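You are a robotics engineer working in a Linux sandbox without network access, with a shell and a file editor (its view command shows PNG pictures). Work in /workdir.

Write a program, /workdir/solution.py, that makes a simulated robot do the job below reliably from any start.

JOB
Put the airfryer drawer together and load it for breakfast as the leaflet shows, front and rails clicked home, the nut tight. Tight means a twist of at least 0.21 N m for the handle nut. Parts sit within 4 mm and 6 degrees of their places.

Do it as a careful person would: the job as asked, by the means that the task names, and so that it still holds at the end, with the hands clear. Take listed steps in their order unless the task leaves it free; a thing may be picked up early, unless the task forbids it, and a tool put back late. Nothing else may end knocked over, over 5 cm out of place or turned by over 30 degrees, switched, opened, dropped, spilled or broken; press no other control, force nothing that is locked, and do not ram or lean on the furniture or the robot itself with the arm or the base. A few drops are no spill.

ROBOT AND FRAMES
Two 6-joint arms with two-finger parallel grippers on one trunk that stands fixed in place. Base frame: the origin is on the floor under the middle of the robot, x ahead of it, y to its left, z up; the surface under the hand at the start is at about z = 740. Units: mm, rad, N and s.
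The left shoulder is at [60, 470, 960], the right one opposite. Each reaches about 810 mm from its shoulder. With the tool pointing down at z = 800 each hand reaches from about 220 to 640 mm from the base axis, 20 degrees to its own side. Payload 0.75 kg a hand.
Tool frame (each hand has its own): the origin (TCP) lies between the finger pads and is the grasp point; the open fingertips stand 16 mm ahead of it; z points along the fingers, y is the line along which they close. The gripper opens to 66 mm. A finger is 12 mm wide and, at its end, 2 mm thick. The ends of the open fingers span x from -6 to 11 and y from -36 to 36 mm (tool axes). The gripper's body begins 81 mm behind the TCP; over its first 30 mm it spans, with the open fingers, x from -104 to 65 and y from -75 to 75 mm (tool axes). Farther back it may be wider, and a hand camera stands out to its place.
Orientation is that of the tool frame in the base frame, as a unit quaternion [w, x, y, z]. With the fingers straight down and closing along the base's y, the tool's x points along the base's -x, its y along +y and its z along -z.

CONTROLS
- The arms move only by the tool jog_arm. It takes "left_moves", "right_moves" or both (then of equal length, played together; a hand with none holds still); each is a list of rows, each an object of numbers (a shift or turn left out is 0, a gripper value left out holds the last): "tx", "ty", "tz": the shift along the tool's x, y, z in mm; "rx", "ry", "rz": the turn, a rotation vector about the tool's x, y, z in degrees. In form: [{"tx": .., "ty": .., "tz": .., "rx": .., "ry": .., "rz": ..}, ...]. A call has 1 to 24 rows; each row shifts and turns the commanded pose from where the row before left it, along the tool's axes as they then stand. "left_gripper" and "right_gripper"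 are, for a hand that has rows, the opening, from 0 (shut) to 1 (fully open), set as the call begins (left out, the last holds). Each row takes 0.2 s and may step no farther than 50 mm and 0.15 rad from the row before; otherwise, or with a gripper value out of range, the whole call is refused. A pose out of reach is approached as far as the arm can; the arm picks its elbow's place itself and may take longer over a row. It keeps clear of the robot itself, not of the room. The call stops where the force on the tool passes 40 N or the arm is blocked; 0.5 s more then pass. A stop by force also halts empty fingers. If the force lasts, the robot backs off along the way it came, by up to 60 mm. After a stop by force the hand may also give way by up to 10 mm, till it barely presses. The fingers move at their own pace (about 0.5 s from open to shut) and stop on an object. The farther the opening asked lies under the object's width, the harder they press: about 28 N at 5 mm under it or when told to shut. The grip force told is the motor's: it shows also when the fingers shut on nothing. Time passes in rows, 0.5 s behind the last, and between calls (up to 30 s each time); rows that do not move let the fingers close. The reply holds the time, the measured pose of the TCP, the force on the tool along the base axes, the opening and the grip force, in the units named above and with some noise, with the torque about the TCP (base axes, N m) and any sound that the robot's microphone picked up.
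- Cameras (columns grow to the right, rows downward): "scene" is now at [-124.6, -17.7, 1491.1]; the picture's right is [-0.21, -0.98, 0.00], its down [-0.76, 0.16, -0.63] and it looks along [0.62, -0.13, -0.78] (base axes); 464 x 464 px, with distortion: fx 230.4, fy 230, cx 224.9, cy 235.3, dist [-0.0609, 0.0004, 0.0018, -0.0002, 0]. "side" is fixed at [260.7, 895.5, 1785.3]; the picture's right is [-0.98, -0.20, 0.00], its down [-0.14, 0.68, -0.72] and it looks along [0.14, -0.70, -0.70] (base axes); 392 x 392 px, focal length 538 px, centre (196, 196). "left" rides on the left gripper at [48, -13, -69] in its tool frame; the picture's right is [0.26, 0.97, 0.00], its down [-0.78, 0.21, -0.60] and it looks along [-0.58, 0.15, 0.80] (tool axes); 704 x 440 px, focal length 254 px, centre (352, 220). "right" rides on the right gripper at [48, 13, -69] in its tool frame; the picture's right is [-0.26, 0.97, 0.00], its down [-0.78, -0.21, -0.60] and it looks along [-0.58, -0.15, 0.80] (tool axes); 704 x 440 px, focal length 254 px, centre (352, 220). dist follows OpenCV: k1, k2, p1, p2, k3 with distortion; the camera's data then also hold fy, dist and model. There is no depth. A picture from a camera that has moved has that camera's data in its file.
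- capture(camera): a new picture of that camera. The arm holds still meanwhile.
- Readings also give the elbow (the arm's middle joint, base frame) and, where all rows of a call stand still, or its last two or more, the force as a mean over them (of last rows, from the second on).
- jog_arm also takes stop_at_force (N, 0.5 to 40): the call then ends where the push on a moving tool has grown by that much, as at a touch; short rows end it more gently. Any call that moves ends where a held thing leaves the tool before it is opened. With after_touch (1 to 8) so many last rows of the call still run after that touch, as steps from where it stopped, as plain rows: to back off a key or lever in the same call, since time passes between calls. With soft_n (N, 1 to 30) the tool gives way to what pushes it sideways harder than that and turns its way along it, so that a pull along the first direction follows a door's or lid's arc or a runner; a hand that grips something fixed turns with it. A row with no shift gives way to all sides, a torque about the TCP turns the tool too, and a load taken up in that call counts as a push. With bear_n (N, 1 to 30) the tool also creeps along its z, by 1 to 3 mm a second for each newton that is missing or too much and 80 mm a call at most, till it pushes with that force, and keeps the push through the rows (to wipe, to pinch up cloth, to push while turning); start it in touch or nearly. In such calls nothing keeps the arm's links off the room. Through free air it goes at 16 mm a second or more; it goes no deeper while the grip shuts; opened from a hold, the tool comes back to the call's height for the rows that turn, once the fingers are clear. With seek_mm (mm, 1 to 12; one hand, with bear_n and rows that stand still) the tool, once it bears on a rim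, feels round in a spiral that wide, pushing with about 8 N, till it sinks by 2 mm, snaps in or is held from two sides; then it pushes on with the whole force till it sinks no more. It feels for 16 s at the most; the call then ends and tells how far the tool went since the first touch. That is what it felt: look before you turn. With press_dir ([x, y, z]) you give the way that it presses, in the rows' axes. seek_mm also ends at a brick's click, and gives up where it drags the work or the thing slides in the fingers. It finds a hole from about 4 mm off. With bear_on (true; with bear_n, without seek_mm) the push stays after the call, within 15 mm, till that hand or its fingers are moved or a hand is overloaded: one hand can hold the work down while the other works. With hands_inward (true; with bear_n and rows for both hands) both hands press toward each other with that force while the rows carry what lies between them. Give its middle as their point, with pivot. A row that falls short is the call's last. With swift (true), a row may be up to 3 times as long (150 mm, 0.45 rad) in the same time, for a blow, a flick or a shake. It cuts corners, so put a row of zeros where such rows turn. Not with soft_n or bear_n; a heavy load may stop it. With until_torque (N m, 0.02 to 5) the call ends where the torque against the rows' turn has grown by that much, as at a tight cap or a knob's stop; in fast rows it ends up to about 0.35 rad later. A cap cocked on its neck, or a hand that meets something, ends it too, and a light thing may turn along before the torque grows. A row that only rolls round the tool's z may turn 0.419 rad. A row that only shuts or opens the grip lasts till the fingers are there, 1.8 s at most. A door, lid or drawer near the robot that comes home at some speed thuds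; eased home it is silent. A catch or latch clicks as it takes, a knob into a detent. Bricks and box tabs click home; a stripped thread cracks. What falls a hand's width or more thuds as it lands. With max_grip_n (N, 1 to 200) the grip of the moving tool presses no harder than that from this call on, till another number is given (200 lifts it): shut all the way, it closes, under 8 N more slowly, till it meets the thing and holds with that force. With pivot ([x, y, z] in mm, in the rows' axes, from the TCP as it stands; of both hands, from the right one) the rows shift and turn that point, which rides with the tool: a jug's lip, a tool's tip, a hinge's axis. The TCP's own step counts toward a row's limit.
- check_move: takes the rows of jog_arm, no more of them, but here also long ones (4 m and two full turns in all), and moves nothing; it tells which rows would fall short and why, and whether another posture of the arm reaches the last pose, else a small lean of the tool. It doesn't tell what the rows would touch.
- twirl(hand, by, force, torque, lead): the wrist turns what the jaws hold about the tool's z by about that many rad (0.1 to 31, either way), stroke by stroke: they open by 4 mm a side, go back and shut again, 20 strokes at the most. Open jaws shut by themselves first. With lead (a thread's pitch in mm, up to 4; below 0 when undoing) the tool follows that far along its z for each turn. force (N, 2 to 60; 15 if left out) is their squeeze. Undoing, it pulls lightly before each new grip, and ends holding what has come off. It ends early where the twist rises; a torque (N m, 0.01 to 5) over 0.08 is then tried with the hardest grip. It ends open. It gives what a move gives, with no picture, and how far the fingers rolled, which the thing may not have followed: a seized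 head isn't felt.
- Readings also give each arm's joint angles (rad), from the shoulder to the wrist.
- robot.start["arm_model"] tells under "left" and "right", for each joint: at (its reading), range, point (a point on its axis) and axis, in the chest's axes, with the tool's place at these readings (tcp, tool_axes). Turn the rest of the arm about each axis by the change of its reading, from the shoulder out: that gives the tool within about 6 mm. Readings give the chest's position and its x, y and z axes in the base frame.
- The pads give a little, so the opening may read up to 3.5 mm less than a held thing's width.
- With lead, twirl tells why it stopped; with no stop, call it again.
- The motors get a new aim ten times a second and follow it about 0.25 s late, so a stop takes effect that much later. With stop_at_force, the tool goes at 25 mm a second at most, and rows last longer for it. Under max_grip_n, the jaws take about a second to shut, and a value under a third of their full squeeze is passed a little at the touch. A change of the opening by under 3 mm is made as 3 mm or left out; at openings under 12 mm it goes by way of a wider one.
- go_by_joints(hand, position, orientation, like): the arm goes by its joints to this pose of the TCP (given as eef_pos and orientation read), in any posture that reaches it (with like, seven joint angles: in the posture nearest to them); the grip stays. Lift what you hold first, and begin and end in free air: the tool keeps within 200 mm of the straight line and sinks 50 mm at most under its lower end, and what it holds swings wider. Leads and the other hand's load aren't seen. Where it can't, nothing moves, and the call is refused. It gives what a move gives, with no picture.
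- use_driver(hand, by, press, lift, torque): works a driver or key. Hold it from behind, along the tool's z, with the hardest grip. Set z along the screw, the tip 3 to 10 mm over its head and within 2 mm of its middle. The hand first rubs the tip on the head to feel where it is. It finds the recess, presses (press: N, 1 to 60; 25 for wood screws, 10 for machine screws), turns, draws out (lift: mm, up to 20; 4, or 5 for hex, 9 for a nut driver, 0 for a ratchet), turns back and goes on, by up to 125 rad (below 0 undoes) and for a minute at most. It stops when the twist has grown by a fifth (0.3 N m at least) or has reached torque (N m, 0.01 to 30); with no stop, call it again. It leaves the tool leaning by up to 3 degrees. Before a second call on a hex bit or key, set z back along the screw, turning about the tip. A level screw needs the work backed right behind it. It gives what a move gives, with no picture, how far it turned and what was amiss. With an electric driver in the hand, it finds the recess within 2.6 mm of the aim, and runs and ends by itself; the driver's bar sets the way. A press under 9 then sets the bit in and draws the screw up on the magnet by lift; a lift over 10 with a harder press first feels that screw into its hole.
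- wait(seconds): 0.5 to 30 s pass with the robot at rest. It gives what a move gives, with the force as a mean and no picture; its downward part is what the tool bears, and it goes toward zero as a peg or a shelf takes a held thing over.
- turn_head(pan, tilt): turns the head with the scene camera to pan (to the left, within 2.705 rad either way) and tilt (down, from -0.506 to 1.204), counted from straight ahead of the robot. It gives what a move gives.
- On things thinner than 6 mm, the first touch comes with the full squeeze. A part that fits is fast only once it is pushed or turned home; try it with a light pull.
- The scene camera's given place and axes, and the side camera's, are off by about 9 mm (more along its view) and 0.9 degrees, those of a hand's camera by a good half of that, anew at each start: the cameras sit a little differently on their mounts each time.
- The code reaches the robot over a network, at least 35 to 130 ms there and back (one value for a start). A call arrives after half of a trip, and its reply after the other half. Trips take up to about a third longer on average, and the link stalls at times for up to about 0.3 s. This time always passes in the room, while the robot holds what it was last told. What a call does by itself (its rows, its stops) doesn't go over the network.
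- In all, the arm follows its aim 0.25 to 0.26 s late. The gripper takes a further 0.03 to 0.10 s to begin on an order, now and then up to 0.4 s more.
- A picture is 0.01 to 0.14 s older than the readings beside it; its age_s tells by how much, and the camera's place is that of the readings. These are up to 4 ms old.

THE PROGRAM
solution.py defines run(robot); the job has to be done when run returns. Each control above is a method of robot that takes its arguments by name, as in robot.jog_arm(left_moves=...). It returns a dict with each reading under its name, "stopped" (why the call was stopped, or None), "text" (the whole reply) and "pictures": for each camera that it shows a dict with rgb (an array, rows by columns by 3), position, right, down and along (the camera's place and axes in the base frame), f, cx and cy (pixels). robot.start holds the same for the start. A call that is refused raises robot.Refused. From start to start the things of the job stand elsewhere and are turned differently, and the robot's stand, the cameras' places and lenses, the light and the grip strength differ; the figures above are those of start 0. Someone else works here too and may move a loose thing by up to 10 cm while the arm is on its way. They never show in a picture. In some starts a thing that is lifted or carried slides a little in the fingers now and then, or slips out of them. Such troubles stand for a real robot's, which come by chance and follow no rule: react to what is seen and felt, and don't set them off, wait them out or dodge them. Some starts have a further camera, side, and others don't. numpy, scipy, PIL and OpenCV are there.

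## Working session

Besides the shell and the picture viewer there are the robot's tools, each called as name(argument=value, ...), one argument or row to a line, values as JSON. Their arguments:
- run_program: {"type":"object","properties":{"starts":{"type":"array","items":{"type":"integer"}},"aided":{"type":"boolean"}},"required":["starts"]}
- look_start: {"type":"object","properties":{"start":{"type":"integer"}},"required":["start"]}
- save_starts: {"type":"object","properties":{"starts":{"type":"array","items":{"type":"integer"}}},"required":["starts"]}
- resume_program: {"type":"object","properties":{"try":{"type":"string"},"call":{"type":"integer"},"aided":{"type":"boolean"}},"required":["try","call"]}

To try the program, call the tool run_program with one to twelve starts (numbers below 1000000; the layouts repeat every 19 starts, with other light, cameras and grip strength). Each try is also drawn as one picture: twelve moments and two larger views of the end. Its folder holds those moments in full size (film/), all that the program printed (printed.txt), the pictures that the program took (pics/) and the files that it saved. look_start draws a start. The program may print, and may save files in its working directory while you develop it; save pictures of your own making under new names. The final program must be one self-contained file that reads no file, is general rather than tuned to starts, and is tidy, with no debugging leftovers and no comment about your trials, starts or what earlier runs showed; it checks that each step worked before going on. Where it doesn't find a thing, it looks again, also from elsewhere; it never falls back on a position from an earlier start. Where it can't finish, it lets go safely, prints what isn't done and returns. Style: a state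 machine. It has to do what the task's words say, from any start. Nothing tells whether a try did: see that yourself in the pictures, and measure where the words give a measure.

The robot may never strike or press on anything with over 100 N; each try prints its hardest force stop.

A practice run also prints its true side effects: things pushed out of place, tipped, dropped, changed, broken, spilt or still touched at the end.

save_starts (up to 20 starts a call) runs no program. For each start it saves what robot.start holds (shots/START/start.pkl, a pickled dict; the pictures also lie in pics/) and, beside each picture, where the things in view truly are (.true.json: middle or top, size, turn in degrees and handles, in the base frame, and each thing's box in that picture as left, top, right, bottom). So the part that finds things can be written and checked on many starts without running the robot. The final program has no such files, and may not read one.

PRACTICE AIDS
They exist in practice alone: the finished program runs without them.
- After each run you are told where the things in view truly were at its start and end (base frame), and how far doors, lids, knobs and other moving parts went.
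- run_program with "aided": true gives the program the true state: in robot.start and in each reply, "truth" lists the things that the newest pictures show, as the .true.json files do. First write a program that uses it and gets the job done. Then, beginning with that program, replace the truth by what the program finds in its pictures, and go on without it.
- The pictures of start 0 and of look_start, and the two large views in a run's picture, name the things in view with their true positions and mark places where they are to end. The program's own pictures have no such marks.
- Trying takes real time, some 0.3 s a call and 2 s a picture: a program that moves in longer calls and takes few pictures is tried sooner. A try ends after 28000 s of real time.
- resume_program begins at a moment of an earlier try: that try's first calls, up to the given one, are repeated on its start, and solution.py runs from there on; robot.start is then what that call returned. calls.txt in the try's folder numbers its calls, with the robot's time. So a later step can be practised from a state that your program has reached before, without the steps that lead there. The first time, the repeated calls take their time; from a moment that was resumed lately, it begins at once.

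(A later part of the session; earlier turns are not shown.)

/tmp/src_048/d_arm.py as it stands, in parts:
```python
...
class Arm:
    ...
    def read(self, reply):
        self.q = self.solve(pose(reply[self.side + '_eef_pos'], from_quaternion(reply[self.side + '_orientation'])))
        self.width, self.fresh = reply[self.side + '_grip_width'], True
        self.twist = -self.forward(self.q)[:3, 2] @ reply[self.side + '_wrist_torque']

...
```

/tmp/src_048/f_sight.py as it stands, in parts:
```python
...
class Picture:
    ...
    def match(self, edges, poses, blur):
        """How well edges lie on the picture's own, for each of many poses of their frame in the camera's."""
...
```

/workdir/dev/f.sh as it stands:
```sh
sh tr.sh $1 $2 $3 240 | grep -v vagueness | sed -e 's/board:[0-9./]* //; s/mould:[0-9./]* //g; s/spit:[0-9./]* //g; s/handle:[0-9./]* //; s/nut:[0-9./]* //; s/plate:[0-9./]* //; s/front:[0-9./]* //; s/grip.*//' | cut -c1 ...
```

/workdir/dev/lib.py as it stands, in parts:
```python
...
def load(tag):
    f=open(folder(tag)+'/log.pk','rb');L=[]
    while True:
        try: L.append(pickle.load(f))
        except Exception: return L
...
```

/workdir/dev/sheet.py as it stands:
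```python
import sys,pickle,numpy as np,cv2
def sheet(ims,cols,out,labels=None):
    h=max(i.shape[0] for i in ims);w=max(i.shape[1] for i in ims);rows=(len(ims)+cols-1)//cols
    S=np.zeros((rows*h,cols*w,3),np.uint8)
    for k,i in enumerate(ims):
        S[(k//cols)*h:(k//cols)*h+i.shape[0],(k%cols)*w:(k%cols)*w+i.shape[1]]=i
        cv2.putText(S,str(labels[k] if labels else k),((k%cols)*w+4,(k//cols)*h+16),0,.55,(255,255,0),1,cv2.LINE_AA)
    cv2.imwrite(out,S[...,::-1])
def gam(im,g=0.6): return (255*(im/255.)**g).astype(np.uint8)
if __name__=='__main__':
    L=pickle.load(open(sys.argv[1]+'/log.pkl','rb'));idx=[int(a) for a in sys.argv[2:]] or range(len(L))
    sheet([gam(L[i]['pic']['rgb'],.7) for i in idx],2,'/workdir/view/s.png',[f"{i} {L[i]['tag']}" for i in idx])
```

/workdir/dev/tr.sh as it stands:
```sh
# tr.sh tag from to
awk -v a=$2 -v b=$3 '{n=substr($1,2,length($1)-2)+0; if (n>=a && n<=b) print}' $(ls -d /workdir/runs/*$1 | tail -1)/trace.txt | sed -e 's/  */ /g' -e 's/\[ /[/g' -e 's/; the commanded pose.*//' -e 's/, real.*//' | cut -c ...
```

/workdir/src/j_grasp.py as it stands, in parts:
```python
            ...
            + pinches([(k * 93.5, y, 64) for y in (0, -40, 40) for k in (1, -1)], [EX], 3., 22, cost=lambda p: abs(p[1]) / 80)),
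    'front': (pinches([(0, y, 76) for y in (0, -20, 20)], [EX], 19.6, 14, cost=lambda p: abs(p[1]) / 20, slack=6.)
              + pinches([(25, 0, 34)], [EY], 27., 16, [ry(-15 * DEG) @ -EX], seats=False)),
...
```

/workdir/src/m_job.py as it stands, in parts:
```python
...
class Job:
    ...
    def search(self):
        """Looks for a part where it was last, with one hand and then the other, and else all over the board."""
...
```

```bash
cd /workdir/dev; sh tr.sh 052_start413 225 275 190; echo; sh f.sh 052_start413 243 262
```

```text
[225] look l board:0.81/32 pan:0.79/53 front:0.73/27 mould:0.73/44 seat [4.2 -0.8 26.7] rot[0.2 -0.4 -0.3]
[226] == insert (411 s
[230] look l board:0.81/32 pan:0.78/53 front:0.66/25 mould:0.72/44 seat [3.8 2. 31. ] rot[0.3 -0.2 -0.2]
[231] look r front:0.72/102 seat [4. 2.3 30.5] rot[0.3 -0.1 -0.1] grip [2.6 -0. 2.4] rot[-4.4 -0.7 -0.1] w19.6
[235] look l board:0.84/32 pan:0.78/53 front:0.70/26 mould:0.72/44 seat [3.6 -0.6 30.5] rot[-0. -0. -0.4]
[236] look r front:0.72/103 seat [3.9 0.9 29.4] rot[-0.1 -0.1 -0.2] grip [2.6 -0. 2.4] rot[-4.4 -0.8 -0.1] w19.6
[240] look l board:0.82/32 pan:0.73/53 front:0.69/27 mould:0.71/44 seat [2.7 -0.5 31.5] rot[0.3 -0.2 -0.2]
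[241] look r front:0.72/102 seat [3.7 0.3 30.4] rot[0.1 -0.2 -0.2] grip [2.6 -0.1 2.4] rot[-4.4 -0.8 -0. ] w19.6
[243] sink 27:3.1,1.4,1.6 24:3.2,1.4,4.4
[244] look r front:0.73/102 seat [3.4 3.4 27.9] rot[0.4 -0.2 0.2] grip [2.6 -0.1 2.4] rot[-4.4 -0.8 -0. ] w19.6
[245] look l board:0.82/32 pan:0.79/53 front:0.78/28 mould:0.71/44 seat [0.2 0.8 29.5] rot[0.5 2.4 -0.1]
[246] jog_arm: stopped in row 8 (right hand): it sank and bears again, or is held from two sides
[246] seek [[-2.0, 0.2, -24.8]]
[248] look r front:0.82/80 seat [-3.5 -3. -3.1] rot[0.5 0.5 -0.1] grip [1.7 -0.7 3.3] rot[-3.5 -2.9 -0.2] w19.8
[249] look l board:0.82/33 pan:0.79/52 front:0.79/38 mould:0.72/44 seat [1.8 -2.5 -2.6] rot[-1.3 1.1 -1.8]
[249] == push_home (437 s
[249] == release (437 s
[251] jog_arm: stopped in row 10 (right hand): the force on the tool passed its limit at 40 N (the readings are from after th 
[253] jog_arm: stopped in row 3 (right hand): the force on the tool passed its limit at 40 N (the readings are from after the pop
[253] !! release: the right hand was stopped: stopped in row 3 (right hand): the force on the tool passed its limit at 40 N (the readings are from after the stop)
[253] == recover (445 s
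[254] == search pan (448 s
[259] look r board:0.79/65 pan:0.25/66 front:0.18/30 mould:0.63/26 rail:0.78/31 
[259] == fetch front cost 5.2 right tilt -20 at [0. 0. 76.] final (463 s
[262] look r board:0.85/36 pan:0.78/40 front:0.80/75 
[264] look r pan:0.84/26 front:0.82/75 
[269] closed 19.6 [-0.3 0. -0.5] rot[0. -0. 0.]
[272] look l pan:0.72/49 front:0.83/29 plate:0.84/28 seat [0.3 -1.4 1.3] rot[-0. -1.1 -0.5]
[273] look r front:0.81/57 seat [-0.5 -0.7 2. ] rot[-0. -0.6 -0.3] grip [-0.2 -0.3 0.4] rot[-0.2 0.1 0.2] w19.6
[273] == push_home (491 s
[274] jog_arm: None snap

[243] sink 27:3.1,1.4,1.6 24:3.2,1.4,4.4
[244] look r seat [3.4 3.4 27.9] rot[0.4 -0.2 0.2] 
[245] look l pan:0.79/53 seat [0.2 0.8 29.5] rot[0.5 2.4 -0.1]
[246] jog_arm: stopped in row 8 (right hand): it sank and bears again, or is held from two sides
[246] seek [[-2.0, 0.2, -24.8]]
[248] look r seat [-3.5 -3. -3.1] rot[0.5 0.5 -0.1] 
[249] look l pan:0.79/52 seat [1.8 -2.5 -2.6] rot[-1.3 1.1 -1.8]
[249] == push_home (437 s
[249] == release (437 s
[251] jog_arm: stopped in row 10 (right hand): the force on the tool passed its limit at 40 N (the readings are from after th 
[253] jog_arm: stopped in row 3 (right hand): the force on the tool passed its limit at 40 N (the readings are from after the pop
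[253] !! release: the right hand was stopped: stopped in row 3 (right hand): the force on the tool passed its limit at 40 N (the readings are from aft
[253] == recover (445 s
[254] == search pan (448 s
[259] look r pan:0.25/66 rail:0.78/31 
[259] == fetch front cost 5.2 right tilt -20 at [0. 0. 76.] final (463 s
[262] look r pan:0.78/40 
```

```bash
cd /workdir/dev; cat ../src/c_parts.py; cat show.py
```

```text
# ---------------------------------------------------------------- the parts, each with its origin at its foot

TABLE_TOP, BOARD_TOP = 740., 748.
BOARD_HALF = np.array([450., 165.])
RACK_MIDDLE, RACK_HALF, RACK_RISE = np.array([345., 0.]), np.array([83., 40.]), 4.


def pan_shape():
    s = Shape(4.).outline(np.vstack([round_rectangle(94.9 - k, 79.9 - k, 11.5 - k, z)
                                     for k, z in ((5.5, 0), (1.6, 1.6), (0, 5.5), (0, 77.7))]), tone=-1)
    for k in (1, -1):
        s.block(box(-86.5, 86.5, k * 79.5, k * 77.5, 3, 77.6)).block(box(k * 94.5, k * 92.5, -71.5, 71.5, 3, 77.6))
        s.solid(box(105.5, 109.5, k * 28.2, k * 51.8, 9.8, 35.4))
        for j in (1, -1):
            s.block([(j * x, k * y, z) for x, y in ((94.5, 71.5), (91.5, 76.5), (86.5, 79.5), (86.5, 77.5), (92.5, 71.5))
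                     for z in (3, 77.6)])
            s.block(box(j * 81.2, j * 84.6, k * 77, k * 80, 77.6, 83))
    return s.block(box(-92.5, 92.5, -77.5, 77.5, 2, 3)).solid(box(93, 118, -62, 62, 0, 9.8), tone=-1).done()


def front_shape():
    s = Shape(4.).solid(box(-9.8, 9.7, -84.95, 84.95, -.3, 83.9), tone=-1).solid(box(9, 37.5, -13.5, 13.5, 22.5, 44), tone=-1)
    s.solid(lathe((2.7, 44), (2.7, 74.3), x=26.4, n=12), crease=0)
    return s.mark([(10, y, z) for y, z in ((-80, 72), (80, 72), (80, 79), (-80, 79))], (1, 0, 0), tone=1).done()


def handle_shape():
    shaft = np.vstack([round_rectangle(12.3 - k, 8.9 - k, 4.8 - k, x, n=4)[:, [2, 0, 1]] + [0, 0, 8.9]
                       for x, k in ((19.6, 0), (80.6, 0), (84, 1.5), (85.4, 4.5))])
    s = Shape(3.).solid(box(-14.5, 20.3, -13.9, 13.9, 0, 17.6), tone=-1).solid(shaft, tone=-1, crease=0)
    s.mark(ring(3.7, 17.6, n=12), tone=-1).mark(ring(3.7, 0, n=12), -UP, tone=-1)
    return s.mark(rectangle(30.4, 78.35, -7.95, 7.95, 17.9), tone=-1).done()


def nut_shape():
    s = Shape(3.).solid(lathe((14.95, 4.3), (14.95, 14.8))).block(lathe((7, 0), (7, 4.3), n=12))
    return s.mark(ring(3.25, 14.8, n=12), tone=-1).mark(ring(3.2, 0, n=12), -UP, tone=-1).done()


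def plate_shape():
    s = Shape(4.).solid(box(-88.05, 88.05, -73.1, 73.1, 12, 15)).solid(box(-4.1, 4.1, -14.3, 14.3, 15, 49.8), tone=-1)
    for i, j in itertools.product((1, -1), repeat=2):
        s.mark(ring(21.5, 15, 45 * i, 36.1 * j)).block(box(78 * i, 82 * i, 63 * j, 67 * j, 0, 12))
    return s.done()


def mould_shape():
    s = Shape(3.).solid(lathe((19.7, 0), (20.45, 20)), seam=20).solid(lathe((20.45, 20), (23.9, 39.4)), seam=20)
    return s.mark(ring(21., 39.5)).done()


def rail_shape():
    s = Shape(3.).solid(box(-80, 80, -5.3, 5.3, 0, 16))
    for a, b in zip((None, -60, -20, 20, 60), (-60, -20, 20, 60, None)):
        side = [(-80, 16), (-80, 26)] if a is None else [(a + 3, 16), (a + 3, 21), (a + 7, 26)]
        side += [(80, 16), (80, 26)] if b is None else [(b - 3, 16), (b - 3, 21), (b - 7, 26)]
        s.solid([(x, y, z) for x, z in side for y in (-1.9, 1.9)])
    return s.done()


def spit_shape():
    """Unlike the other parts, a spit has its origin in the middle of its sausage. Its axis is y."""
    def along_y(*steps, n):
        return lathe(*steps, n=n)[:, [0, 2, 1]]
    s = Shape(4.).solid(along_y(*[(r, k * y) for k in (1, -1) for r, y in ((4, 56.2), (8.5, 53.3), (11.1, 48.5))], n=20), crease=0)
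    return s.solid(along_y((1.5, -91.5), (1.5, 99.5), n=8)).solid(along_y((3.7, -108.5), (3.7, -91.5), n=12), tone=-1).done()


def board_shape():
    """The board, with its origin on its top, and the two bars of the rack for the spits."""
    s = Shape(10.).solid(box(-450, 450, -165, 165, -8, 0), crease=0)
    return s.block(box(261, 429, -78.5, -71.5, 0, 23)).block(box(261, 429, 71.5, 78.5, 0, 23)).done()


def finger_shape(k):
    """The finger on the side k of the tool's y, with the grip shut."""
    def section(z, x0, x1, inner, outer):
        return [(x, k * y, z) for x in (x0, x1) for y in (inner, outer)]
    s = Shape().block(section(16, -3.4, 6.4, 0, 1.8) + section(-28, -19, 15.3, 4.3, 21))
    s.block(section(-28, -19, 15.3, 4.3, 21) + section(-40, -24, 21, 5, 32) + section(-81, -32, 24, 7, 42))
    return s.done()


def wrist_shape():
    s = Shape(10.).block(box(-104, 65, -75, 75, -111, -81)).block(box(-50, 50, -55, 55, -230, -111))
    return s.block(box(32, 66, -30, 30, -85, -62)).done()


FINGERS = {k: finger_shape(k) for k in (1, -1)}
WRIST = wrist_shape()
FOREARM_SHAPE = Shape(25.).block(box(-38, 38, -38, 38, -30, 320)).done()


def hand_bodies(T, width):
    return [(FINGERS[k], T @ pose((0, k * width / 2, 0))) for k in (1, -1)] + [(WRIST, T)]


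# Straight edges of a finger as its camera sees them: two ends, and the way from the dark side to the light one.
FINGER_EDGES = np.array([[(6.4, .05, 16), (-3.4, .05, 16), (0, 0, 1)],
                         [(-4.02, .21, 14), (-19.67, 4.48, -30), (-1, 0, 0)],
                         [(6.86, 2.66, 14), (14.69, 19.72, -25), (1, 0, 0)],
                         [(.78, 2.21, -5), (6.51, 4.86, -33), (1, 0, 0)],
                         [(-1.05, 2.24, -5), (-9.85, 4.59, -30), (-1, 0, 0)]])


class Kind:
    """What is known beforehand of a kind of part.

    spots are points inside it, which have its colour in any picture; rests are the turns in which it can lie on a
    top, each with the period of its look about the vertical (0 where it is round). Some parts look the same from
    both ends but for a dark patch at one of them: badge holds points on that. Round parts have an axis."""

    def __init__(self, name, shape, spots=(), rests=(), middle=None, badge=None, axis=None):
        self.name, self.shape, self.spots, self.badge = name, shape, np.array(spots, float).reshape(-1, 3), badge
        self.middle, self.axis = shape.centre if middle is None else np.array(middle, float), axis
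        self.rests = []
        for R, period in rests:
            foot = R @ self.middle * [1, 1, 0] + UP * (shape.all @ R[2]).min()
            self.rests.append((pose(-foot, R), period * DEG))
        self.period = self.rests[0][1] if rests else 2 * np.pi
        self.twins = [pose(R=rz(a)) for a in np.arange(0, 6.28, self.period or np.pi / 12)]
        self.passable = name in ('front', 'handle', 'rail', 'spit')

    def alike(self, A, B, within=3.):
        """Whether two poses put the part in about the same place."""
        ends = self.shape.centre + np.eye(3) * self.shape.radius / 3
        return min(np.linalg.norm(apply(A @ twin, ends) - apply(B, ends), axis=1).max() for twin in self.twins) < within


UPRIGHT = np.eye(3)
KINDS = {kind.name: kind for kind in (
    Kind('board', board_shape()),
    Kind('pan', pan_shape(), [(x, y, 30) for x in (-70, 0, 70) for y in (-55, 0, 55)], [(UPRIGHT, 360)], (0, 0, 30),
         np.mgrid[104:115:5, -20:21:5, 10:11].reshape(3, -1).T),
    Kind('front', front_shape(), [(0, y, z) for y in (-65, 0, 65) for z in (15, 55)],
         [(UPRIGHT, 360), (ry(-90 * DEG), 360), (ry(38.5 * DEG), 360), (ry(106.5 * DEG), 360)], (0, 0, 42)),
    Kind('handle', handle_shape(), [(x, 0, 9) for x in (12, 25, 45, 65, 78)], [(UPRIGHT, 360)]),
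    Kind('nut', nut_shape(), [(x, y, 9) for x in (-7, 7) for y in (-7, 7)], [(UPRIGHT, 0)], axis=UP),
    Kind('plate', plate_shape(), [(0, y, z) for y in (-7, 7) for z in (28, 40)], [(UPRIGHT, 180)]),
    Kind('mould', mould_shape(), [(x, y, z) for x, y, z in ((0, 0, 8), (12, 0, 30), (-12, 0, 30), (0, 12, 30), (0, -12, 30))],
         [(UPRIGHT, 0)], axis=UP),
    Kind('rail', rail_shape(), [(x, 0, 9) for x in (-70, -35, 0, 35, 70)], [(UPRIGHT, 180), (rx(90 * DEG), 360)]),
    Kind('spit', spit_shape(), [(0, y, 0) for y in (-44, -22, 0, 22, 44)], [(UPRIGHT, 360)], (0, 0, 0),
         np.mgrid[0:1, -105:-94:2, 0:1].reshape(3, -1).T, EY))}
"""show.py tag n n ... : pictures with the state after tracking them (-b: before, -r raw, -z=part: zoom on the part)"""
from lib import *
a=[x for x in sys.argv[2:] if not x.startswith('-')];R=Replay(sys.argv[1]);C=R.captures();ims=[];lab=[]
Z=[x[3:] for x in sys.argv if x.startswith('-z=')]
if not a: print(C);sys.exit()
for n in map(int,a):
    n=max(c for c in C if c<=n);w,p=R.at(n)
    if '-b' not in sys.argv: seen=track(w,p);print(n,' '.join(f'{t.name}:{v.share:.2f}/{v.amount:.0f}' for t,v in seen.items()))
    things=[] if '-r' in sys.argv else None
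    if Z:
        t=R.job.plan.part if Z[0]=='plan' else getattr(w,Z[0]);X=apply(inv(p.camera.T),t.middle);z=np.clip(130/(t.shape.radius*254/X[2]),1,4)
        ims.append(overlay(w,p,z,p.project(X),(470,340),g=.6,things=things))
    else: ims.append(overlay(w,p,1.,g=.6,things=things))
    lab.append(n)
sheet(ims,3 if Z else 2,'/workdir/view/s.png',lab)
```

```bash
cd /workdir/dev; export OMP_NUM_THREADS=1 OPENBLAS_NUM_THREADS=1 PYTHONPATH=.:$PYTHONPATH; python3 show.py 052_start413 241 248 249 259 -r; cat > tmp.py <<'E'
from lib import *
L=load('052_start413')
for e in L:
    if 242<=e[0]<=255 and e[1]!='capture':
        r=e[3];print(e[0],e[1],{k:(v if not k.endswith('moves') else len(v)) for k,v in e[2].items()},np.array(r['right_eef_pos']),r['right_grip_width'],np.array(r['right_wrist_force']),r.get('heard'))
    if 240<=e[0]<=260 and e[1]=='capture':
        print(e[0],[(t['name'][-5:],t['centre'],t['yaw'],t['tilt']) for t in e[3].get('truth',[]) if t['name'] in('fryer pan','drawer front')])
E
python3 tmp.py
```

```text
241 board:0.83/18 pan:0.76/13 front:0.72/102
248 board:0.86/14 pan:0.85/21 front:0.82/80
249 board:0.82/31 pan:0.68/51 front:0.71/38 nut:0.78/9 teal mould:0.72/44 handle:0.78/22
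259 board:0.79/65 pan:0.25/66 front:0.18/30 plate:0.84/12 nut:0.85/9 teal mould:0.63/26 spit:0.76/24 spit:0.84/25 spit:0.75/22 spit:0.77/21 handle:0.79/24 rail:0.78/31
240 [('r pan', [438.0, -37.0, 789.0], -53.0, 0), ('front', [504.0, -125.0, 832.0], -53.0, 3)]
241 [('r pan', [438.0, -37.0, 789.0], -53.0, 0), ('front', [504.0, -125.0, 832.0], -53.0, 3)]
242 jog_arm {'right_moves': 2} [ 500.2 -115.   870.5] 19.6 [7.4 1.1 2.7] None
243 jog_arm {'right_moves': 2} [ 500.2 -115.   870.3] 19.6 [ 1.6 -4.1  3.6] None
244 [('r pan', [438.0, -37.0, 789.0], -53.0, 0), ('front', [504.0, -124.0, 830.0], -53.0, 3)]
245 [('r pan', [438.0, -37.0, 789.0], -53.0, 0), ('front', [504.0, -124.0, 830.0], -53.0, 3)]
246 jog_arm {'right_moves': 8, 'bear_n': 16.0, 'press_dir': [0.03280432463956386, -0.10130740612999727, 0.9943141785915325], 'seek_mm': 4.0} [ 498.4 -113.9  839.1] 19.8 [-14.7 -10.5  -3.9] snap
247 go_by_joints {'hand': 'right', 'position': [494.2058541943176, -99.19134080555948, 861.0608438402113], 'orientation': [0.02672451855045111, -0.33523248196739097, 0.9412684464715155, 0.030309978873783863], 'like': [0.693334958843494, 0.8343600248367737, 0.0, 0.9281710044352585, 0.03987867715616533, 1.3081655825338943, 6.0444152881836306e-05]} [ 498.1 -114.1  839.1] 19.8 [ 7.3  2.3 -4.1] None
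248 [('r pan', [437.0, -37.0, 789.0], -53.0, 0), ('front', [503.0, -124.0, 800.0], -53.0, 0)]
249 [('r pan', [437.0, -37.0, 789.0], -53.0, 0), ('front', [503.0, -124.0, 800.0], -53.0, 0)]
250 jog_arm {'right_moves': 1, 'right_gripper': 0.3878787878787879, 'max_grip_n': 200.0} [ 494.  -109.1  839.1] 25.3 [ 3.5  1.7 -4.9] None
251 jog_arm {'right_moves': 10} [ 483.3 -113.9  860. ] 25.5 [-4.8 -4.3 -6. ] None
252 jog_arm {'right_moves': 1, 'right_gripper': 0.32575757575757575, 'max_grip_n': 200.0} [ 483.5 -114.3  858.6] 21.4 [ 3.6  1.6 -5.2] None
253 jog_arm {'right_moves': 12} [ 478.9 -110.6  855.8] 21.9 [-5.5 -5.7 -0.8] pop
254 jog_arm {'right_moves': 9} [ 478.1 -100.   924.6] 21.6 [14.3 11.5  1.7] None
255 jog_arm {'left_moves': 24} [ 477.7 -100.   924.5] 21.6 [10.9  8.7  1.3] None
259 [('r pan', [411.0, -41.0, 789.0], -51.0, 0), ('front', [481.0, -126.0, 801.0], -51.0, 0)]
```

View /workdir/view/s.png

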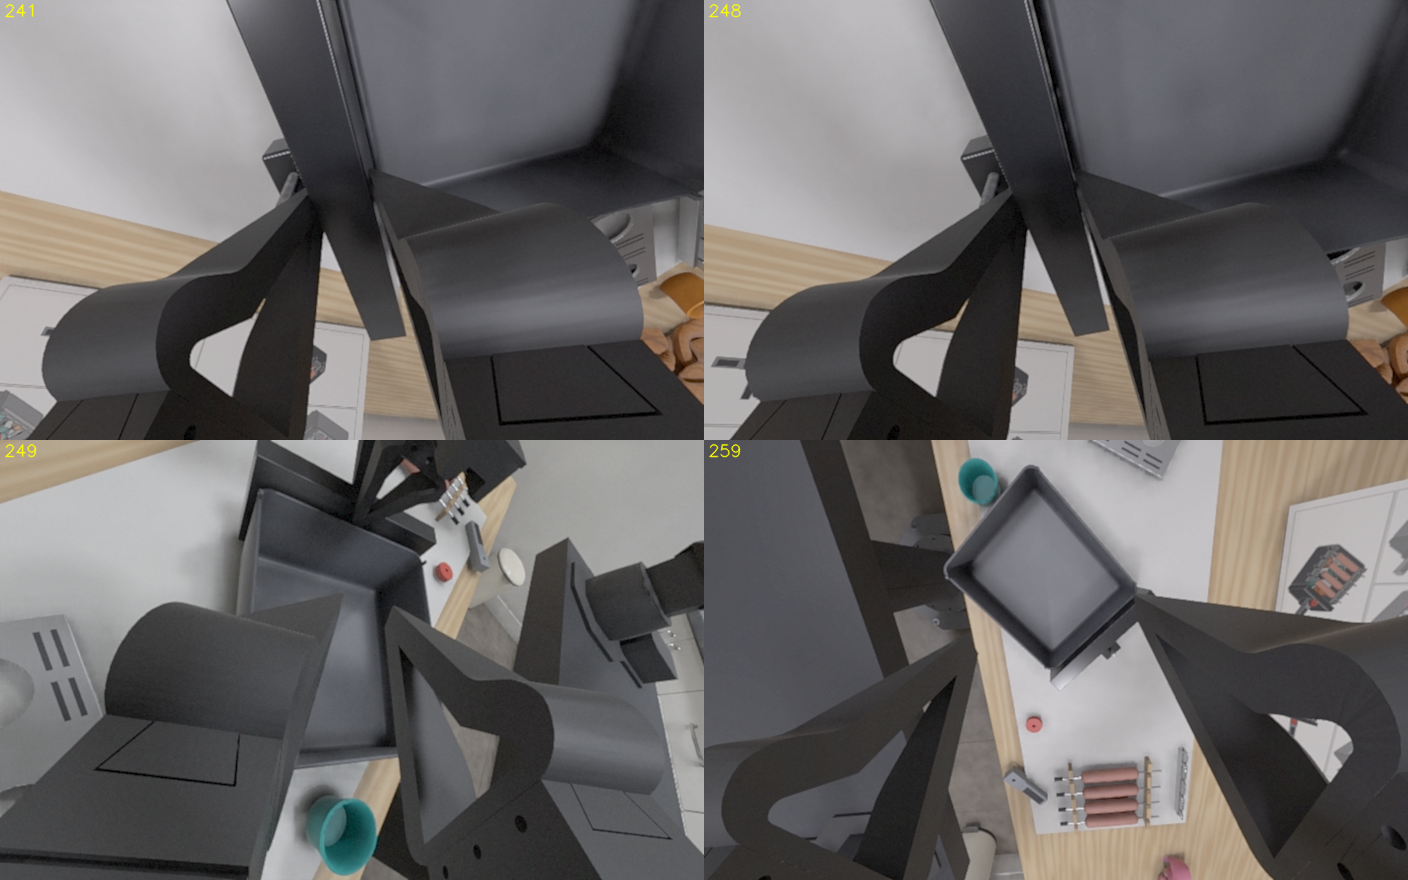

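```bash
cd /workdir/dev; export OMP_NUM_THREADS=1 OPENBLAS_NUM_THREADS=1 PYTHONPATH=.:$PYTHONPATH; cat > tmp.py <<'E'
from lib import *
import re
for run in ('049','050','052'):
  for d in sorted(glob.glob(f'/workdir/runs/{run}*/trace.txt')):
    tag=d.split('/')[-2];T=open(d).read().split('\n');R=None;out=[];on=False;tilt=''
    for l in T:
        m=re.match(r'\[(\d+)\] == fetch (\w+)',l)
        if m:
            on=m[2]=='front' and 'final' in l
            if on: out.append('|t'+re.search(r'tilt (\S+)',l)[1]+('>' if '>' in l else ''));last=None
        if on:
            g=re.search(r'grip \[(.*?)\]',l)
            if g: last=g[1].split()[2]
            m=re.match(r'\[(\d+)\] == (fit_in|push_home|release|insert)',l)
            if m: out.append(f'{m[2][0]}{last}')
            if '!!' in l: out.append('!!')
            if 'seek' in l: out.append('seek')
    print(tag[-3:],*out)
E
python3 tmp.py; sh tr.sh 052_start413 196 225 170
```

```text
313 |t0 f1. i1.1 i1.4 p1.3 r1.8
314 |t0 f0.4 i0.3 i0.4 seek p0.8 r0.8
316 |t0 f0.4 i-0.2 p-0.1 r-0.1
317 |t0 f0.7 i0.9 p0.8 r0.7
318 |t0 f0.9 i1. p1.1 r0.9
319 |t0 f0.9 i0.9 p0.9 r0.9
321 |t0 f-1. i-0.5 i-0.8 seek p-0.1 r-0.1
322 |t0 f1.4 i1.3 p1.4 r1.7
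324 |t-10 f0.2 i0.6 i0.4 p0.6 r0.8
325 |t0 f-0. i0.2 p0.2 r0.1
326 |t0 f-1.4 i-1.5 i-1.2 seek p-0.6 r-0.6
328 |t0 f1.4 i0.9 i1.4 p1.6 r2.6
400 |t-10 f3. i3.1 p2.9 r3.1
401 |t0 f-0.3 i-0.3 p-0.3 r-0.1
402 |t0 f0.3 i0.1 i0.1 p0.2 r0.5
403 |t0 f0.9 i0.8 i-0.1 seek p-0. !! f0.5 i0.6 p0.5 r0.5
404 |t0 !! !!
405 |t0 f1.4 i1.5 p1.4 r1.3
406 |t0 f0.2 i0.1 i0.2 seek p0.1 r0.1
407 |t0 f-1.2 i-1.4 p-1.5 r-1.5
408 |t0 f0.7 i0.9 p0.8 r0.8
409 |t0 f1.4 i0.8 p1.2 r1.2
410 |t0 f4. i0.8 p0.9 r0.9
415 |t-40> |t-30> f1.5 i0.8 i0.7 seek p-0.1 r-0.1
400 |t-10 f-0.6 i-1.3 p-2. r-0.5
411 |t0 f0.5 i0.1 !! f-0.1 i-0.2 i0.1 p0. r0.8
412 |t0 f0.4 i0.4 p0.2 r0.9
413 |t0 f2.1 i2.1 i2.3 seek p3.3 r3.3 !! |t-20 p0.4 r-0.4
414 |t0 f-0.6 i-0.5 p-0.7 r-0.7
416 |t0 f-0.3 i0. i0.1 p0.3 r0.3
417 |t0 f1.3 i1.2 p1. r1.
418 |t0 f-0.5 i-0.4 p-0.4 r-0.3
419 |t0 f0.4 i0.6 i0.6 p0. !! f1.8 i1.8 i1.9 p1.6 r2.2
420 |t0 f0.3 i0.4 i0.4 seek p-0.1 r-0.1
421 |t0 f0. i-0.2 i0.1 p0.5 r0.9
422 |t0 f0.4 i0.5 i-0. seek p0.4 r0.4
[198] closed 19.6 [0.2 0. 2.1] rot[-0. -0. -0.]
[200] look r front:0.72/87 spit:0.84/36 spit:0.83/39 spit:0.83/27 grip [2.6 0.1 2.1] rot[-4.4 -0.5 -0.2] w19.6
[200] == fit_in front (376 s
[202] look r pan:0.67/27 front:0.72/103 seat [7.3 -1.2 49.6] rot[-0.2 -0.4 0.4] grip [2.7 0.1 2.1] rot[-4.3 -0.5 -0.3] w19.6
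[205] look l board:0.79/31 pan:0.79/55 mould:0.73/45 seat [3.5 -4.4 51.5] rot[-0.1 2.8 -0.1]
[206] look r pan:0.76/29 front:0.72/103 seat [7.6 -2.4 49.6] rot[0.5 -0.7 0.1] grip [2.8 0.1 2.1] rot[-4.3 -0.5 -0.3] w19.6
[206] == insert (388 s
[210] look l board:0.82/33 pan:0.77/54 mould:0.72/44 seat [4.3 -0.8 32.1] rot[-0.2 -0.4 -0.2]
[211] look r front:0.72/102 seat [4.6 -0.7 32.4] rot[-0.3 -0.3 -0.2] grip [2.7 0. 2.4] rot[-4.3 -0.7 -0.3] w19.6
[215] look l board:0.84/32 pan:0.78/54 front:0.69/26 mould:0.72/44 seat [4.6 -0.3 30.1] rot[0.1 -0.2 -0.1]
[216] look r front:0.72/103 seat [4.4 0.4 29.8] rot[0. -0.2 -0.1] grip [2.7 -0. 2.5] rot[-4.4 -0.7 -0.2] w19.6
[220] look l board:0.83/32 pan:0.78/53 front:0.70/26 mould:0.74/44 seat [3.8 -0.5 29. ] rot[0.1 -0.2 -0.2]
[221] look r front:0.72/103 seat [4.2 0.6 27.8] rot[0.1 -0.3 -0.1] grip [2.7 -0. 2.4] rot[-4.4 -0.8 -0.1] w19.6
[223] sink 25:3.5,0.8,1.6 22:3.6,1.0,4.6
[224] look r front:0.72/103 seat [4.1 0.5 25.9] rot[0.1 -0.3 -0. ] grip [2.7 -0. 2.3] rot[-4.4 -0.7 -0.1] w19.6
[225] look l board:0.81/32 pan:0.79/53 front:0.73/27 mould:0.73/44 seat [4.2 -0.8 26.7] rot[0.2 -0.4 -0.3]
```

```bash
cd /workdir/dev; sed -i 's/pinches(\[(0, y, 76) for y in (0, -20, 20)\]/pinches([(0, y, 78.5) for y in (0, -20, 20)]/' ../src/j_grasp.py; grep -n "78.5) for y" ../src/j_grasp.py; sh tr.sh 052_start419 222 275 150 | cut -c1-150; echo; sh tr.sh 052_start411 130 165 190
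```

```text
35:    'front': (pinches([(0, y, 78.5) for y in (0, -20, 20)], [EX], 19.6, 14, cost=lambda p: abs(p[1]) / 20, slack=6.)
[225] look l board:0.85/51 pan:0.71/70 front:0.78/33 plate:0.81/73 mould:0.68/30 mould:0.75/26 rail:0.81/36 seat [-1.2 1. 30.2] rot[0.3 0.1 -0.2]
[226] look r front:0.68/95 seat [-3.2 1. 30.1] rot[0.6 0.6 -0.5] grip [2.1 -0.1 0.2] rot[-3. -0. 0.2] w19.5
[228] look l board:0.86/50 pan:0.72/70 front:0.80/33 plate:0.81/73 mould:0.69/30 mould:0.75/26 rail:0.81/36 seat [-2.3 -0.3 31.2] rot[0.1 0.2 -0.1]
[229] look r front:0.72/95 seat [-3.8 0.4 30.8] rot[0.3 0.5 -0. ] grip [1.8 -0.1 -0. ] rot[-2.7 0.3 0.1] w19.5
[233] look l board:0.86/50 pan:0.72/62 front:0.79/34 plate:0.81/73 mould:0.70/30 mould:0.76/26 rail:0.81/36 seat [-2.9 -1. 31.4] rot[0. 0.1 -0.1]
[234] look r front:0.73/94 seat [-3.7 -1. 31.6] rot[-0.2 0.3 0. ] grip [1.5 -0.1 -0.1] rot[-2.6 0.6 0. ] w19.5
[241] sink 29:-1.4,-0.2,1.8 26:-1.0,-0.8,-2.1 23:-1.2,-0.7,0.4 20:-1.3,-1.4,-0.9 17:-1.2,-1.0,1.3 14:-1.8,-0.3,3.1 11:-1.8,-0.2,6.0
[242] look r front:0.77/94 seat [-1.8 -0.5 15.3] rot[0.7 0.3 -1.8] grip [0.8 -0.1 0. ] rot[-2.4 1.2 -0.3] w19.5
[243] look l board:0.85/52 pan:0.72/67 front:0.82/27 plate:0.81/73 mould:0.69/30 mould:0.75/26 rail:0.81/36 seat [-1.7 -2. 16.4] rot[0.5 0.1 -1.6]
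[243] == push_home (427 s
[246] look r front:0.76/87 seat [-2.3 -1.9 12.8] rot[-0. -0.1 -1.5] grip [0.6 -0.3 0.3] rot[-2.8 0.2 -0.5] w19.5
[247] look l board:0.85/50 pan:0.75/69 front:0.84/26 plate:0.81/72 mould:0.69/30 mould:0.75/26 rail:0.81/36 seat [0.7 -2.7 12.5] rot[-0.1 -0.1 -1.7]
[250] look r front:0.65/84 seat [-2.3 -0.7 6.3] rot[0.1 0.1 -0.5] grip [0.7 -0.5 0. ] rot[-3.1 -0.4 -0.4] w20.2
[251] look l board:0.86/49 pan:0.75/66 plate:0.81/72 mould:0.68/30 mould:0.75/26 rail:0.81/36 seat [0.8 -3.9 7.8] rot[-1.3 -2.7 -1.7]
[254] look r front:0.74/75 seat [0.4 -2.5 7.6] rot[-1.5 -2.8 -1.4] grip [2. -1.2 2. ] rot[-6.2 -2.5 -0.8] w20.2
[255] look l board:0.86/49 pan:0.76/63 plate:0.81/72 mould:0.70/30 mould:0.75/26 rail:0.81/36 seat [0.4 -3. 6.7] rot[-1.1 -2.8 -1.6]
[257] look l board:0.85/52 pan:0.74/69 front:0.82/31 plate:0.81/71 mould:0.65/32 mould:0.74/27 rail:0.81/34 seat [0.9 -2.7 6.5] rot[-1. -2.8 -1.4]
[258] look r front:0.75/74 seat [0.8 -2.8 6.2] rot[-0.9 -2.7 -1.5] grip [1.8 -1.2 1.9] rot[-6.2 -2.3 -0.8] w20.2
[261] look l board:0.86/52 pan:0.81/73 front:0.82/29 plate:0.80/70 mould:0.67/32 mould:0.73/27 rail:0.82/34 seat [0.2 -0.1 11.4] rot[-1. 0.2 0.2]
[262] look r front:0.75/75 seat [0.1 -0.2 11.5] rot[-1. 0.1 0.1] grip [1.8 -1.2 1.7] rot[-6.2 -2.2 -0.7] w20.2
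[262] !! push_home: the front did not click home
[262] == recover (444 s
[263] look r front:0.77/75 seat [-0.6 -1. 12.7] rot[-2.1 0.3 -0.2] grip [2.5 -1.4 2.9] rot[-5.9 -3.3 -1.1] w20.2
[265] look r front:0.79/73 seat [-3.9 -3.6 37.5] rot[-1.7 0.8 0. ] grip [1.8 -1.1 1.8] rot[-5.5 -1.9 -0.9] w20.2
[265] == think_again (448 s
[265] == fit_in front (448 s
[267] look r front:0.75/75 seat [-1.4 -2.3 48.1] rot[-0.3 1.3 1.4] grip [1.8 -0.9 1.6] rot[-4.6 -1.9 -0.7] w20.0
[269] look l pan:0.75/90 seat [-0.2 -2. 51.6] rot[-1.3 0.9 1.3]
[270] look r front:0.76/74 seat [-0.8 -2.1 51.3] rot[-1.4 1. 1.2] grip [2. -0.9 1.8] rot[-4.5 -2.1 -0.7] w20.0
[270] == insert (454 s
[274] look l pan:0.76/89 front:0.81/26 seat [-1.9 -2.3 31.8] rot[-0.3 0.1 0.2]
[275] look r front:0.75/74 seat [-2.6 -2.1 31.7] rot[-0.1 0.4 0.2] grip [1.9 -0.8 1.7] rot[-4.3 -1.9 -0.7] w20.0

[132] closed 19.6 [-0.5 -0. 0.2] rot[-0. -0.1 0. ]
[134] look r pan:0.66/28 front:0.80/99 spit:0.83/27 spit:0.83/29 grip [-1.7 -0.3 0.5] rot[-0.8 0.1 0.5] w19.6
[134] == fit_in front (268 s
[137] look r front:0.80/100 seat [14.6 -3.1 52.1] rot[-0.3 0.5 0.5] grip [-1.6 -0.2 0.2] rot[-0.8 -0. 0.4] w19.6
[140] look l pan:0.63/79 front:0.60/40 spit:0.84/29 rail:0.81/26 seat [14.5 -6. 48.3] rot[-0.7 0.3 -0.1]
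[141] look r front:0.79/100 seat [16.3 -1.5 50.4] rot[-0.7 1.2 -0.1] grip [-1.6 -0.2 0.1] rot[-0.8 -0. 0.4] w19.6
[141] == insert (283 s
[145] look l pan:0.61/78 front:0.40/48 spit:0.80/29 seat [-1.3 -3.6 31.6] rot[-0.6 0.6 0.2]
[146] look r front:0.81/100 seat [-1.3 -1.9 31.7] rot[0. 0.7 0.1] grip [-1.5 -0.1 0.1] rot[-0.8 -0.6 0.3] w19.6
[150] look l pan:0.59/77 front:0.56/47 spit:0.82/29 seat [-1.9 -2.8 30.2] rot[0.1 0.4 -0.2]
[151] look r front:0.79/99 seat [-1.5 -2.2 30.9] rot[0.1 0.2 -0.1] grip [-1.4 -0.1 0.1] rot[-0.8 -0.8 0.2] w19.6
[155] look l pan:0.59/77 front:0.54/46 spit:0.82/29 seat [-0.9 3.6 28.3] rot[0.6 -0.2 -0.1]
[156] look r front:0.79/100 seat [-0.5 4. 28.6] rot[0.5 -0.2 -0.2] grip [-1.3 -0.1 0. ] rot[-0.7 -0.9 0.1] w19.6
[156] !! insert: the front does not come into line with its seat
[156] == recover (301 s
[157] look r front:0.80/100 seat [0.2 4.9 29.2] rot[0.4 -0.3 -0.2] grip [-1.4 -0.1 0. ] rot[-0.7 -0.8 0.1] w19.6
[159] look r front:0.80/99 seat [2.1 5.7 50.1] rot[0.8 -1. -0.5] grip [-1.6 -0.1 -0.1] rot[-0.7 -0.2 0. ] w19.6
[159] == think_again (304 s
[159] == fit_in front (304 s
[161] look r front:0.82/100 seat [10. 2. 45.1] rot[0.2 -0.2 -0.3] grip [-1.6 -0. -0.1] rot[-0.7 -0.3 0. ] w19.6
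[163] look l board:0.81/27 pan:0.77/69 mould:0.71/50 seat [12.4 0.2 42. ] rot[0.7 -0.8 -0.6]
[164] look r front:0.81/99 seat [10.6 1.6 44. ] rot[0.2 0.1 -0.7] grip [-1.6 -0. -0.2] rot[-0.7 -0.2 0. ] w19.6
[164] == insert (310 s
```

```bash
cd /workdir/dev; sh f.sh 052_start413 895 985 | grep -v "look l" | cut -c1-140; echo; sh f.sh 052_start421 960 1020 | grep -v "look r" | cut -c1-140
```

```text
[895] == fit_in rail (1560 s
[900] look r pan:0.80/49 rail:0.80/64 seat [-2.3 -3.8 35.8] rot[0.8 1.8 0.5]
[901] == insert (1573 s
[905] look r pan:0.80/49 rail:0.79/62 seat [-1.8 -1.2 20.8] rot[-0.2 0.5 0. ]
[908] look r pan:0.81/49 rail:0.80/62 seat [0.2 0.1 23. ] rot[0.1 0.3 0.1]
[916] sink 20:0.3,0.3,-3.8 17:0.2,-0.1,-0.9 14:0.7,-0.0,1.2 11:-1.9,-0.3,-3.3 8:-0.4,-0.1,-0.0 5:1.3,-0.3,1.8 2:2.1,0.0,3.7
[918] look r pan:0.80/35 rail:0.81/60 seat [2.1 0.1 4.8] rot[-0.4 -0. 0.3]
[918] == push_home (1590 s
[922] look r pan:0.81/35 rail:0.79/60 seat [10.3 -0.1 3.2] rot[-0.7 -1.9 0.4]
[922] !! push_home: the rail did not click home
[922] == recover (1595 s
[925] == think_again (1599 s
[925] == fit_in rail (1599 s
[929] look r pan:0.73/53 rail:0.80/62 seat [-0.2 -3.1 41.9] rot[0.3 0.7 0.2]
[930] == insert (1607 s
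[933] look r pan:0.74/52 rail:0.81/59 seat [0.9 -0.1 22.8] rot[0. 0.1 -0.1]
[943] sink 19:-0.4,-0.1,0.0 16:1.2,-0.2,-0.3 13:-0.5,-0.0,-2.1 10:-0.6,-0.0,0.5 7:-0.3,-0.0,-0.9 4:0.9,-0.1,1.9 1:1.2,0.1,3.1 -2:1.7,0.1,3.5
[945] look r pan:0.71/38 rail:0.80/55 seat [2.6 0.6 1.7] rot[-0.3 -2.1 0.2]
[945] == push_home (1623 s
[949] look r pan:0.72/38 rail:0.80/56 seat [8.6 0.7 2.3] rot[0. -1.8 0.3]
[949] !! push_home: the rail did not click home
[949] == recover (1627 s
[952] == think_again (1631 s
[952] == set_down rail (1631 s
[956] look r pan:0.77/52 rail:0.78/34 
[961] == fetch rail cost 4.2 left tilt -20 at [0. 0. 11.] final (1647 s
[971] closed 9.9 [-0.6 0. -0.1] rot[0. -0.3 -0. ]
[973] == fit_in rail (1669 s
[977] look r pan:0.84/56 rail:0.80/45 seat [-3.1 1.2 35.8] rot[0.3 2.6 0.6]
[978] == insert (1680 s
[982] look r pan:0.84/56 rail:0.81/50 seat [-1.2 0.1 20.6] rot[0.1 0.2 0. ]

[964] look l rail:0.74/27 rail:0.69/122 seat [0.5 -1.1 21.9] rot[-0. 0.3 0.3] 
[969] look l rail:0.72/31 rail:0.73/123 seat [0.4 1. 24.5] rot[0.1 0.1 0.3] 
[972] look l rail:0.73/28 rail:0.72/124 seat [0.4 -0.4 22.7] rot[0. -0. 0.] 
[979] sink 20:-1.9,0.1,-2.1 17:0.2,-0.2,0.9 14:0.6,-0.3,1.6 11:0.1,0.6,0.4 8:-0.1,0.3,1.0 5:1.1,0.5,1.7 2:1.8,0.9,4.1
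[980] look l rail:0.73/124 seat [1.5 0.5 5.9] rot[0.3 -0.4 -0.2] 
[981] == push_home (1538 s
[984] look l rail:0.72/124 seat [10.6 0.4 3.7] rot[0.5 -2.4 -0.3] 
[985] !! push_home: the rail did not click home
[985] == recover (1543 s
[986] look l rail:0.72/121 seat [11.9 0.4 4.8] rot[0.3 -2.6 -0.2] 
[988] look l rail:0.75/42 rail:0.72/123 seat [11.1 -0.3 35.9] rot[0.2 -2.3 0. ] 
[988] == think_again (1547 s
[988] == fit_in rail (1547 s
[990] look l rail:0.76/40 rail:0.73/123 seat [0.4 0.1 36.9] rot[0.7 0.1 0.3] 
[993] look l rail:0.76/41 rail:0.73/125 seat [0.5 0.2 37.1] rot[0.7 -0. 0.4] 
[993] == insert (1553 s
[998] look l rail:0.71/29 rail:0.71/125 seat [-1.9 0.8 23.1] rot[0.3 0.4 -0.1] 
[1003] look l rail:0.73/27 rail:0.69/125 seat [0.2 -0.1 21.9] rot[0. -0.3 -0. ] 
[1010] sink 19:0.1,-0.4,-0.1 16:0.5,-0.1,2.1 13:-0.2,-0.2,-0.0 10:-0.6,0.8,-1.4 7:0.0,0.5,1.6 4:1.7,0.4,1.8 1:2.9,0.5,4.8
[1011] look l rail:0.73/126 seat [3.2 0.2 5. ] rot[-0.1 -1. -0.1] 
[1012] == push_home (1572 s
[1018] sink 3:0.7,-0.0,1.9 3:-0.3,-0.3,1.3 3:2.4,-0.1,2.1 3:3.8,-0.2,3.7 1:2.5,-0.4,4.2 -1:2.0,-0.1,4.7
[1019] look l rail:0.73/125 seat [-0.4 0. 3.5] rot[0. -1.1 0.1] 
```

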